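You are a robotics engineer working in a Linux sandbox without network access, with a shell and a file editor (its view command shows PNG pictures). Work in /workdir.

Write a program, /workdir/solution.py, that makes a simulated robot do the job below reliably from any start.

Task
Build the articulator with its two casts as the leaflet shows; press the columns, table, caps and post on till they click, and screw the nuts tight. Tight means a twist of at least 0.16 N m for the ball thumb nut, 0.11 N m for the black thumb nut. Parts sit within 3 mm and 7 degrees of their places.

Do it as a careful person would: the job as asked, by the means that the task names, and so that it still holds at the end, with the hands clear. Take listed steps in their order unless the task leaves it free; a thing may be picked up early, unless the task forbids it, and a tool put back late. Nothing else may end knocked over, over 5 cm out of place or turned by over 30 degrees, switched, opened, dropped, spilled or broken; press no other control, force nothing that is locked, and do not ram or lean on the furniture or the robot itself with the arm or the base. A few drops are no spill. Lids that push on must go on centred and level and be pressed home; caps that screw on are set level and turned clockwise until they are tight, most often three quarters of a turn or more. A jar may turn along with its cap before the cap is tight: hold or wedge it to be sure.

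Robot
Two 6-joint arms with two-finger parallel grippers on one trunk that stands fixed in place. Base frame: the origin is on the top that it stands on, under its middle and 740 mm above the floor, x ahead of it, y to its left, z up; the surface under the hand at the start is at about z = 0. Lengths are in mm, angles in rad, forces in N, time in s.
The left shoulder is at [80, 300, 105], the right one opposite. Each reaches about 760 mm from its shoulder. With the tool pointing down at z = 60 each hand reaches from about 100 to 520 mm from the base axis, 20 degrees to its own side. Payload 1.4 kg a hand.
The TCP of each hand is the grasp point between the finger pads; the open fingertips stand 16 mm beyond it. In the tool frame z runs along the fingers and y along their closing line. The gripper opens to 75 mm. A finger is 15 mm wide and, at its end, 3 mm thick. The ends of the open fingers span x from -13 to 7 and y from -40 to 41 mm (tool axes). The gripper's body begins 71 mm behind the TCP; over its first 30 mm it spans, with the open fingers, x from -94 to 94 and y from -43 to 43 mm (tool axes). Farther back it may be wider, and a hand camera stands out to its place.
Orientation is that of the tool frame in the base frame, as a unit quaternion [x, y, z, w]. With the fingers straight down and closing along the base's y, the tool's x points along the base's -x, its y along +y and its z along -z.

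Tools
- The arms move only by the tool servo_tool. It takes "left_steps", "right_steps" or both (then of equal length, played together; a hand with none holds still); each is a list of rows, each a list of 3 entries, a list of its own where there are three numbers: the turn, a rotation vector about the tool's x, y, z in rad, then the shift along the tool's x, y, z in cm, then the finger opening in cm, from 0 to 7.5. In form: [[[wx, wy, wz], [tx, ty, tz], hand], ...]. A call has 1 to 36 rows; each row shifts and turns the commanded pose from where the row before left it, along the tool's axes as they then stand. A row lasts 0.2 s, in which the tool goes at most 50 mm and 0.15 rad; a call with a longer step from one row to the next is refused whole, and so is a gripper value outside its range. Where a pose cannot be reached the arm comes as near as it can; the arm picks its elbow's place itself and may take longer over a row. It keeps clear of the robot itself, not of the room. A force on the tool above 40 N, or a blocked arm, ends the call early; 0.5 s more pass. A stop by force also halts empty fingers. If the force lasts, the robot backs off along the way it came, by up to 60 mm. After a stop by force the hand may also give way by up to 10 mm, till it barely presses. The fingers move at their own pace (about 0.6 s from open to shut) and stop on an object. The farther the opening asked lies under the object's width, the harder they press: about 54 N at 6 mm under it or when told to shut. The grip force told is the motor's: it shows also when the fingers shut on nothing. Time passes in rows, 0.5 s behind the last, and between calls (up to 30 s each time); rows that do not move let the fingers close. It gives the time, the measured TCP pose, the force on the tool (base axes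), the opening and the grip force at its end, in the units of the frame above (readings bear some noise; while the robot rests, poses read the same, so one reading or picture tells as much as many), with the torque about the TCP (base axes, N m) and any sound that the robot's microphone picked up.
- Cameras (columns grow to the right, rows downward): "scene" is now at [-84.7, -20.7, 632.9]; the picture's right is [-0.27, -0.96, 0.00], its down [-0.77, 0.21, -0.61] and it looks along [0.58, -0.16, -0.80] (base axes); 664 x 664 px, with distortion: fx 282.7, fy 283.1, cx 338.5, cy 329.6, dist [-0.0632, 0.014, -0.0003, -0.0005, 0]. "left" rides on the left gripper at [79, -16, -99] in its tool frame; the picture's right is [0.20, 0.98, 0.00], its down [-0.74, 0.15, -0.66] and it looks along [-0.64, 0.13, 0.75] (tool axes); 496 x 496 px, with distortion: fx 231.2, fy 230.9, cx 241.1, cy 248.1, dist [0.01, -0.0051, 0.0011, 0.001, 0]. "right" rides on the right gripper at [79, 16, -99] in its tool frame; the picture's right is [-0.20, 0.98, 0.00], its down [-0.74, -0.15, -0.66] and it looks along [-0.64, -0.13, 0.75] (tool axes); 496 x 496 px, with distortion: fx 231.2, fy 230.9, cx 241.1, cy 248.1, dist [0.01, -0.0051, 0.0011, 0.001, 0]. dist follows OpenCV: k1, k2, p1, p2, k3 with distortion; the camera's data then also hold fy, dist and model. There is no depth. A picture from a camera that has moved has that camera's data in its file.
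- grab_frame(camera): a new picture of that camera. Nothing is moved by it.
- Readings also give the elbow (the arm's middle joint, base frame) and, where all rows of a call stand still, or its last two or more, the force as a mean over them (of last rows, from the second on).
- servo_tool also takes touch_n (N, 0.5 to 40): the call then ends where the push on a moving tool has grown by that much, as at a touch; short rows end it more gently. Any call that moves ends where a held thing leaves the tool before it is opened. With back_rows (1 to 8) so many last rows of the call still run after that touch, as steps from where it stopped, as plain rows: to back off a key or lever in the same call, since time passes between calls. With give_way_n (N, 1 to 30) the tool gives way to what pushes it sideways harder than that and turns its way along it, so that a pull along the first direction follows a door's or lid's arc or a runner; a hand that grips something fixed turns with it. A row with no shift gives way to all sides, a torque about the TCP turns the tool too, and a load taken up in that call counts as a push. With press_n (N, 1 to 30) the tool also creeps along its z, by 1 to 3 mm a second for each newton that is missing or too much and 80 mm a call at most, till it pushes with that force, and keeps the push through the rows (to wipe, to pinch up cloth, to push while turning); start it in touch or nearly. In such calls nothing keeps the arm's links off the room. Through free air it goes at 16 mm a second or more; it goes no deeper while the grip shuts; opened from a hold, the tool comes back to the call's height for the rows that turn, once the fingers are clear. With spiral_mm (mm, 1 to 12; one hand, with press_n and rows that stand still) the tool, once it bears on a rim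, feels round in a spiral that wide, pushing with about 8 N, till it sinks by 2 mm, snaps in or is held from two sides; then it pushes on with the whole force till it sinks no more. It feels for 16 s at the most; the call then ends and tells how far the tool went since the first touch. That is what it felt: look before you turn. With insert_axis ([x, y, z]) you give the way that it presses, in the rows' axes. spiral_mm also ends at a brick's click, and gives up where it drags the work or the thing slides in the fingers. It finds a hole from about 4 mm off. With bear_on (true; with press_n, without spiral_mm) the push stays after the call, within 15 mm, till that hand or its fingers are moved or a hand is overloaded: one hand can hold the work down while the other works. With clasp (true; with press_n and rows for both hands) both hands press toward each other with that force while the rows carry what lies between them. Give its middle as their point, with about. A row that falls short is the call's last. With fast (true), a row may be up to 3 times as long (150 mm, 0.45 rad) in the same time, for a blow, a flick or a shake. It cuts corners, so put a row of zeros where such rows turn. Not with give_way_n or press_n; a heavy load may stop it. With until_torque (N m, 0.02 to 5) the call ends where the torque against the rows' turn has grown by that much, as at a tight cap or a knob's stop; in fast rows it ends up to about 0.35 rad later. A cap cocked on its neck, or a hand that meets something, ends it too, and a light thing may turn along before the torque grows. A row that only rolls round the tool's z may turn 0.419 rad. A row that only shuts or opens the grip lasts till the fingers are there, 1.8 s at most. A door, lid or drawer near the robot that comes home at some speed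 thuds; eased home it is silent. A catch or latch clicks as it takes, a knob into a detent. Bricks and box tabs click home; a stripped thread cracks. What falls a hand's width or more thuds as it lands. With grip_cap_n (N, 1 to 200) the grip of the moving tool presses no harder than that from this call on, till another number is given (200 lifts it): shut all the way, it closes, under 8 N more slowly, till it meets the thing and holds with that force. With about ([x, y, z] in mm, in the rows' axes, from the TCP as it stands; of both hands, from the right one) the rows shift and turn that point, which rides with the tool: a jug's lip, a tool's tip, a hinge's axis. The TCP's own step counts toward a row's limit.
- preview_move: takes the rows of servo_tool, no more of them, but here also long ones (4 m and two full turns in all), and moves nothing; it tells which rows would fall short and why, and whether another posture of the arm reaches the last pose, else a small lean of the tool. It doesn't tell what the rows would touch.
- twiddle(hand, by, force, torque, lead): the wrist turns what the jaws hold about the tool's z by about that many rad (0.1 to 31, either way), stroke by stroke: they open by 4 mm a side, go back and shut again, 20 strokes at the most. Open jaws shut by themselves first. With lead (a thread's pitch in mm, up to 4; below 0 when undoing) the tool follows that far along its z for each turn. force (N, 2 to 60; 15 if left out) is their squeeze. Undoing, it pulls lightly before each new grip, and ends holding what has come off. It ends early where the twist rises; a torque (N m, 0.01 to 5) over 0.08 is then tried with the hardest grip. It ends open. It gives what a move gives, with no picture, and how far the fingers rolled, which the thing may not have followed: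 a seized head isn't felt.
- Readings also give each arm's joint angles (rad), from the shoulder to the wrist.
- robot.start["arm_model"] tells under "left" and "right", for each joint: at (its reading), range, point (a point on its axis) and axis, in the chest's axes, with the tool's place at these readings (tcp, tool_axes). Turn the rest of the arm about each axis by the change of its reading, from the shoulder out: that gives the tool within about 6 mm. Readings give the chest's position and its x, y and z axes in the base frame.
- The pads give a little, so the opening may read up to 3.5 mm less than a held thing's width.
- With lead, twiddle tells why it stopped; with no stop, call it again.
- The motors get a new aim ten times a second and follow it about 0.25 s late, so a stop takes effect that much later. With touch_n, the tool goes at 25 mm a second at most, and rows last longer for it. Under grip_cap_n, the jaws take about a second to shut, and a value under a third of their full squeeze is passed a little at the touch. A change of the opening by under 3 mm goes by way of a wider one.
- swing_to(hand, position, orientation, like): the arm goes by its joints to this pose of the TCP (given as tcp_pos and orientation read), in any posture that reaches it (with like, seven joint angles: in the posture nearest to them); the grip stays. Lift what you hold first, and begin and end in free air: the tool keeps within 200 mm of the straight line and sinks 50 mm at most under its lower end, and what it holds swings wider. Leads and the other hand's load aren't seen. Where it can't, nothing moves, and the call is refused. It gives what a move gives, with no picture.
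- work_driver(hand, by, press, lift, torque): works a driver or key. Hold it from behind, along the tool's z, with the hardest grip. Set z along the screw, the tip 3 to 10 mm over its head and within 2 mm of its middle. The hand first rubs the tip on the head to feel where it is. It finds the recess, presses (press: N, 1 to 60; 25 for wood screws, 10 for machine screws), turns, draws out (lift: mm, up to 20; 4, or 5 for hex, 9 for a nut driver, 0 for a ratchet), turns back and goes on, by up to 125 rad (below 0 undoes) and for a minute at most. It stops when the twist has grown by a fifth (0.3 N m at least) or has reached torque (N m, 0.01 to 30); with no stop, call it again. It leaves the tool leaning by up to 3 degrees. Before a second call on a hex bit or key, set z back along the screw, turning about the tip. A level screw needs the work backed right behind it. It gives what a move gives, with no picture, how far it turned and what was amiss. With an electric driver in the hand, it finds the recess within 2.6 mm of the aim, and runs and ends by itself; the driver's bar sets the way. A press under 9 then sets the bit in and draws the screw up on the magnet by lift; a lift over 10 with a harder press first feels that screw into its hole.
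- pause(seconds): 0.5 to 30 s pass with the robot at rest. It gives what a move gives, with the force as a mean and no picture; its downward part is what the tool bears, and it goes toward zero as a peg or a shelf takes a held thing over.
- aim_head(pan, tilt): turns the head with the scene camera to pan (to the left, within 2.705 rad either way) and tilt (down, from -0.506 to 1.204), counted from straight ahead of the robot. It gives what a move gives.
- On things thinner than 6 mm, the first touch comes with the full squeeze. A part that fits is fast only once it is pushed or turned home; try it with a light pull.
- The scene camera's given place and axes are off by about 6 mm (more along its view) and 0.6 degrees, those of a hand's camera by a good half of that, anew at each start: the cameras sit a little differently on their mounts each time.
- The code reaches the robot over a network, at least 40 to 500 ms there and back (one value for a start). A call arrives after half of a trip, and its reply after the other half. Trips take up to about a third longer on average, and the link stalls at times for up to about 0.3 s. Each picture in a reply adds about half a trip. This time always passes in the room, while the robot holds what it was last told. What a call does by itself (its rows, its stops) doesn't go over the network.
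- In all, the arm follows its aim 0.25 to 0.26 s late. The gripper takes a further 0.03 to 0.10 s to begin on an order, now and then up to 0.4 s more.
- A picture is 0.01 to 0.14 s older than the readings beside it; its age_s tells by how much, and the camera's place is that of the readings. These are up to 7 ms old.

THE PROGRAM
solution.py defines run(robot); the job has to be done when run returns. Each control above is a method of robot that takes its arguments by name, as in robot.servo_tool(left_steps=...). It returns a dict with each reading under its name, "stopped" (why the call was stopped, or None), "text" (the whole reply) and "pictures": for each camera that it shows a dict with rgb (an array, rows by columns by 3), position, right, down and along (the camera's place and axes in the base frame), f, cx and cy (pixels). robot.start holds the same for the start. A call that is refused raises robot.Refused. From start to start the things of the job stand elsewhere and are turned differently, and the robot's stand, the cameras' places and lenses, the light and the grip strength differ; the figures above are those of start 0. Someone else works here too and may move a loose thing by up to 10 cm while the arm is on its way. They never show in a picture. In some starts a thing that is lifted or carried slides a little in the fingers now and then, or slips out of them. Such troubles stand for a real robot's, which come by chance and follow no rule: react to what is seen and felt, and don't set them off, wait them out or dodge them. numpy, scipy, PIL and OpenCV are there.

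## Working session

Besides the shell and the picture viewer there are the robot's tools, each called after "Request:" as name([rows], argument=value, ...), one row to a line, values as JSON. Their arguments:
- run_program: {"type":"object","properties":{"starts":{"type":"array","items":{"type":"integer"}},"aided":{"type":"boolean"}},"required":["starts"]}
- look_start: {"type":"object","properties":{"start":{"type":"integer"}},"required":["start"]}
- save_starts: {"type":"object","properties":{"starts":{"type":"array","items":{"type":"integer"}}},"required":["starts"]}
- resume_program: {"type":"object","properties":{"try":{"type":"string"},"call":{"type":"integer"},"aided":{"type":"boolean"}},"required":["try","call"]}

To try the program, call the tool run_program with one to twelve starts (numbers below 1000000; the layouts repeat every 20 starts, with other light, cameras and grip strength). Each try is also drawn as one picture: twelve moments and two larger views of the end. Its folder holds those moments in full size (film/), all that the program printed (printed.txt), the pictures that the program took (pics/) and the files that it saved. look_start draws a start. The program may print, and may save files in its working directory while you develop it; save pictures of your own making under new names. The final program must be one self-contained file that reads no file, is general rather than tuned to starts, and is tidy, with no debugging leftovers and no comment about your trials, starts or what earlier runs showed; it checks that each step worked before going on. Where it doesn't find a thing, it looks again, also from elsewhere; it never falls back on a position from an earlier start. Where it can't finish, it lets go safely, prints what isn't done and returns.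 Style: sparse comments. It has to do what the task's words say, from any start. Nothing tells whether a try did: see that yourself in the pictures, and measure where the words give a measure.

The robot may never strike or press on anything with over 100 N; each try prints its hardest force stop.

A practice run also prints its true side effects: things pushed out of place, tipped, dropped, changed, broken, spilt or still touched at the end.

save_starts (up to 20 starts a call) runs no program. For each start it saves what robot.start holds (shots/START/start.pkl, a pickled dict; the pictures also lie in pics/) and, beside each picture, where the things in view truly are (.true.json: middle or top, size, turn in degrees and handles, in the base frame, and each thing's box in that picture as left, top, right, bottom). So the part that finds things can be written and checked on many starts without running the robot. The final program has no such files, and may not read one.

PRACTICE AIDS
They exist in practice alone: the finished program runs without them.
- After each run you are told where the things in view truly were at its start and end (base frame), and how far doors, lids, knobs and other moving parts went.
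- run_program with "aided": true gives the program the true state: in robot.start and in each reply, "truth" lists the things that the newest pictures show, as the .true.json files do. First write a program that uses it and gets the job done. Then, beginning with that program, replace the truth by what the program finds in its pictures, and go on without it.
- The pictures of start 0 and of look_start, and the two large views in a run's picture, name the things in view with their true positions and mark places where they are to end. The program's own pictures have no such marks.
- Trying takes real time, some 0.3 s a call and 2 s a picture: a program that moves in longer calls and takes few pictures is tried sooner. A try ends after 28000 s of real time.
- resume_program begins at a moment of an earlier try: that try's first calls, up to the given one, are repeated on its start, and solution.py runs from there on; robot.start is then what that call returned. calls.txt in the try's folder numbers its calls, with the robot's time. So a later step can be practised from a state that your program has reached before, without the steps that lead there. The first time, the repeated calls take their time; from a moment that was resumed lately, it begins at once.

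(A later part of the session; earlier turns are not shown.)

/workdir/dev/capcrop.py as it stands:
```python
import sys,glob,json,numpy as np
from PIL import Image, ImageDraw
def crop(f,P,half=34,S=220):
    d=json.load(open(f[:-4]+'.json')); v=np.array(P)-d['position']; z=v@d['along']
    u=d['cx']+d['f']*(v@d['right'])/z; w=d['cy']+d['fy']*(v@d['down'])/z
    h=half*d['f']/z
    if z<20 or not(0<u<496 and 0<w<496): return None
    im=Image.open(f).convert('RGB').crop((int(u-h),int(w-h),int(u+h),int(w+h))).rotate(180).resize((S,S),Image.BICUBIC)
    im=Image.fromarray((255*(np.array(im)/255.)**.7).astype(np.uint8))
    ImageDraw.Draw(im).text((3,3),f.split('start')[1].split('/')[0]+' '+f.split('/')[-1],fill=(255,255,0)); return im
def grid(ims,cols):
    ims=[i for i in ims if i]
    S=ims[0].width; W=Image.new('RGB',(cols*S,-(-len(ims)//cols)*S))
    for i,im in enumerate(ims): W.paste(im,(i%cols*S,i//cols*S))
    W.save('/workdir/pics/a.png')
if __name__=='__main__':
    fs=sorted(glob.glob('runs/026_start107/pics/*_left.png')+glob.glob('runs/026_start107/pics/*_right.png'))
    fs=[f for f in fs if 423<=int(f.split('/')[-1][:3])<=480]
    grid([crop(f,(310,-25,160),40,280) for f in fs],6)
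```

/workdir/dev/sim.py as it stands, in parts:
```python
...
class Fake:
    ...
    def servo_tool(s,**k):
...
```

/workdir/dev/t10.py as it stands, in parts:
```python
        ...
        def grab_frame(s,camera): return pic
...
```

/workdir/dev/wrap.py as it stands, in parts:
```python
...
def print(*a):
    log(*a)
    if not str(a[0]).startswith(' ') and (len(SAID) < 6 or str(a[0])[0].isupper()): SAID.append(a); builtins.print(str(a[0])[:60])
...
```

```bash
cd /workdir; cat > dev/pull.py <<'E'
import numpy as np
from scipy.spatial.transform import Rotation
def run(robot):
    r = robot.start
    def show(tag, r):
        print(tag, r['left_tcp_pos'], 'F', r['left_force'], 'gap', r['left_finger_gap'], r.get('heard', ''), r.get('stopped'))
    show('start', r)
    robot.grab_frame(camera='left')
    for rise in (12, 6, 3, 3, 3, 3, 3):
        R = Rotation.from_quat(r['left_orientation']).as_matrix()
        step = (R.T @ np.array([0, 0, rise / 10 / 3])).tolist()
        r = robot.servo_tool(left_steps=[[[0, 0, 0], step, 0]] * 3 + [[[0, 0, 0], [0, 0, 0], 0]] * 2)
        show(f'up {rise}', r)
        robot.grab_frame(camera='left')
E
cp dev/pull.py solution.py; sed -n '407,412p' runs/026_start107/calls.txt
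```

```text
407 785.6 s grab_frame
408 786.8 s servo_tool
409 787.8 s servo_tool
410 790.4 s servo_tool
411 792.4 s servo_tool
412 792.4 s grab_frame
```

Request:
resume_program(try="026_start107", call=410)

```text
start 107: the program ran to its end; ended at 802 s after 15 calls; force stops 0; side effects: ar cap1 is still touched; picture: runs/027_start107/film.png
truly, at the start (base frame, mm): cross bar middle [230.0, 55.0, 13.0], turned -90.0 degrees; green mounting plate middle [225.0, -200.0, 16.0], turned -90.0 degrees; yellow lower cast middle [230.0, -297.0, 28.0], turned -90.0 degrees; pink wax bite middle [327.0, 60.0, 14.0], turned -90.0 degrees; orange mounting plate middle [320.0, -240.0, 22.0], turned -90.0 degrees; upper frame middle [372.0, -360.0, 21.0], turned -90.0 degrees; yellow lock pin middle [415.0, -170.0, 37.0], turned -90.0 degrees; yellow lock pin middle [415.0, -210.0, 37.0], turned -90.0 degrees; incisal pin middle [417.0, -250.0, 73.0], turned -85.0 degrees; red column middle [420.0, 155.0, 51.0], turned -90.0 degrees; blue column middle [420.0, 220.0, 51.0], turned -90.0 degrees; ball thumb nut middle [360.0, 155.0, 24.0], turned -90.0 degrees; ball thumb nut middle [360.0, 220.0, 24.0], turned -90.0 degrees; incisal table middle [300.0, 155.0, 14.0], turned -90.0 degrees; black thumb nut middle [405.0, -50.0, 15.0], turned -90.0 degrees; teal condyle cap middle [240.0, 160.0, 14.0], turned -90.0 degrees
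truly, at the end (base frame, mm): cross bar middle [309.0, -84.0, 99.0], turned -90.0 degrees; green mounting plate middle [250.0, -85.0, 34.0], turned -91.0 degrees; yellow lower cast middle [249.0, -85.0, 55.0], turned -91.0 degrees; pink wax bite middle [250.0, -85.0, 77.0], turned -92.0 degrees; blue upper cast middle [249.0, -85.0, 102.0], turned -92.0 degrees; orange mounting plate middle [248.0, -82.0, 145.0], turned -92.0 degrees; upper frame middle [250.0, -82.0, 153.0], turned -90.0 degrees; yellow lock pin middle [415.0, -170.0, 37.0], turned -90.0 degrees; yellow lock pin middle [415.0, -210.0, 37.0], turned -90.0 degrees; incisal pin middle [417.0, -248.0, 73.0], turned -85.0 degrees; red column middle [310.0, -30.0, 69.0], turned -79.0 degrees; blue column middle [310.0, -140.0, 69.0], turned -138.0 degrees; ball thumb nut middle [310.0, -140.0, 120.0], turned -143.0 degrees; ball thumb nut middle [310.0, -30.0, 120.0], turned -156.0 degrees; incisal table middle [192.0, -85.0, 32.0], turned -101.0 degrees; black thumb nut middle [242.0, -82.0, 157.0], turned -154.0 degrees
start [304.5, -34.1, 163.8] F [-4.0, 4.5, 22.1] gap 21.9  None
up 12 [305.4, -33.9, 166.4] F [-3.9, 5.1, 4.0] gap 21.9  None
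up 6 [305.5, -34.1, 168.6] F [-3.9, 6.0, -0.3] gap 21.9  None
up 3 [305.7, -33.9, 170.5] F [-2.7, 4.2, -6.0] gap 21.9  None
up 3 [305.1, -34.4, 173.8] F [-0.2, 1.7, -3.8] gap 21.9  None
up 3 [304.9, -34.1, 176.2] F [-1.9, 2.6, -4.7] gap 21.9  None
up 3 [305.0, -31.9, 178.8] F [-3.9, 4.7, -6.0] gap 21.9  None
up 3 [304.4, -32.4, 181.3] F [-3.4, 5.4, -6.6] gap 21.9  None
```

```bash
cd /workdir; cp dev/final_026.py solution.py; ls runs | tail -2; ls runs/027*/pics
```

```text
026_start99
027_start107
460_left.json
460_left.png
462_left.json
462_left.png
464_left.json
464_left.png
466_left.json
466_left.png
468_left.json
468_left.png
470_left.json
470_left.png
472_left.json
472_left.png
474_left.json
474_left.png
```

```bash
cd /workdir; cmp solution.py runs/026_start107/solution.py && echo "solution.py is the build of run 026"; python3 - <<'E'
import sys; sys.path.insert(0,'/workdir/dev')
from capcrop import *
grid([crop(f,(310,-25,160),50,400) for f in sorted(glob.glob('runs/027_start107/pics/*_left.png'))],4)
E
grep -c . runs/026_start*/printed.txt; grep -il 'slipped\|blocked\|Not done' runs/026_start*/printed.txt
```

```text
solution.py is the build of run 026
runs/026_start100/printed.txt:1
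runs/026_start101/printed.txt:1
runs/026_start102/printed.txt:1
runs/026_start103/printed.txt:3
runs/026_start104/printed.txt:4
runs/026_start105/printed.txt:1
runs/026_start106/printed.txt:1
runs/026_start107/printed.txt:4
runs/026_start96/printed.txt:1
runs/026_start97/printed.txt:4
runs/026_start98/printed.txt:2
runs/026_start99/printed.txt:1
```

View /workdir/pics/a.png

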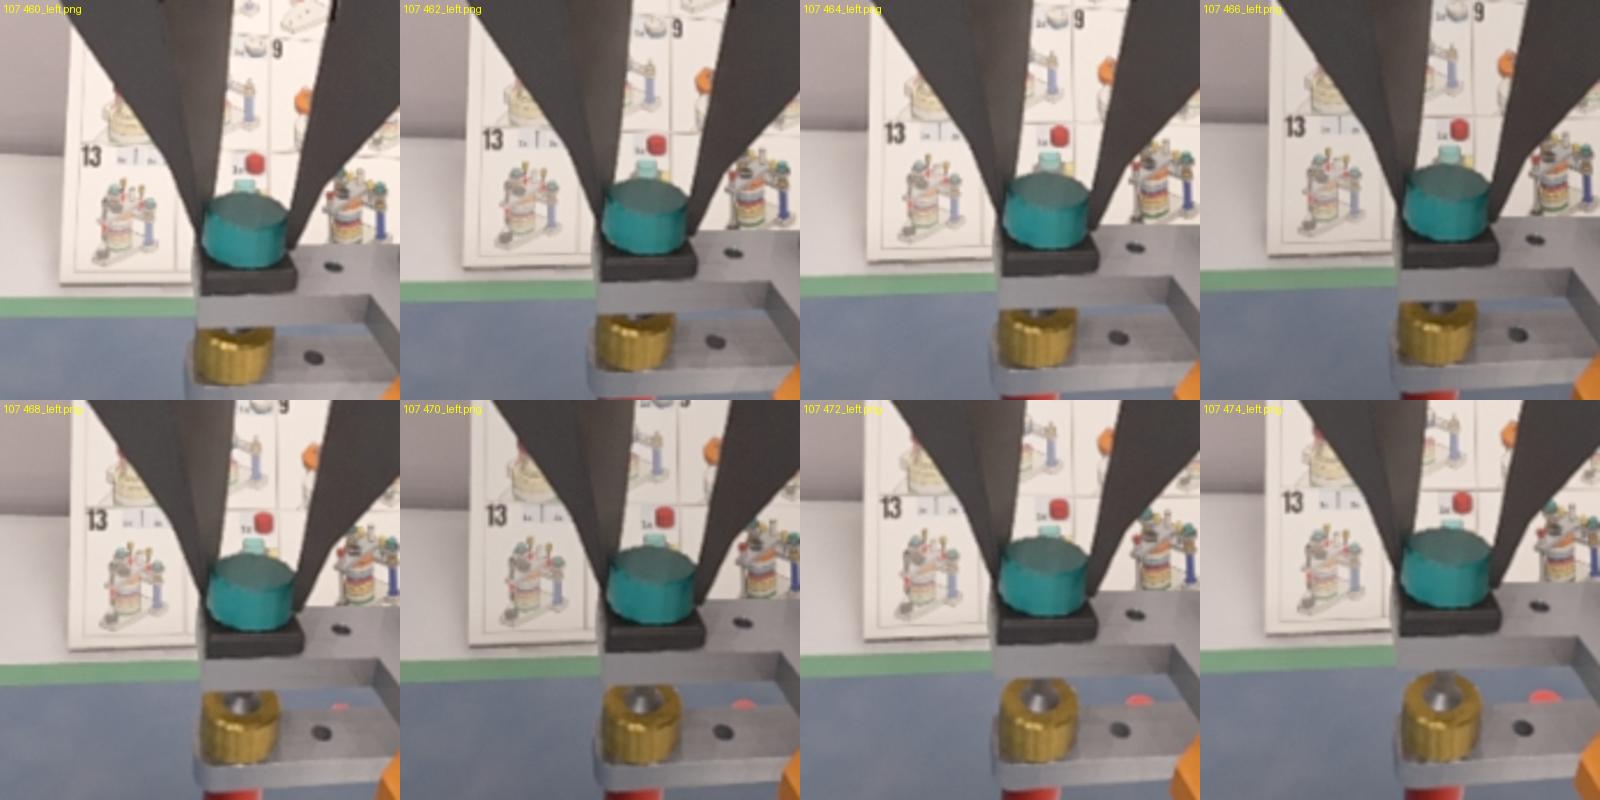

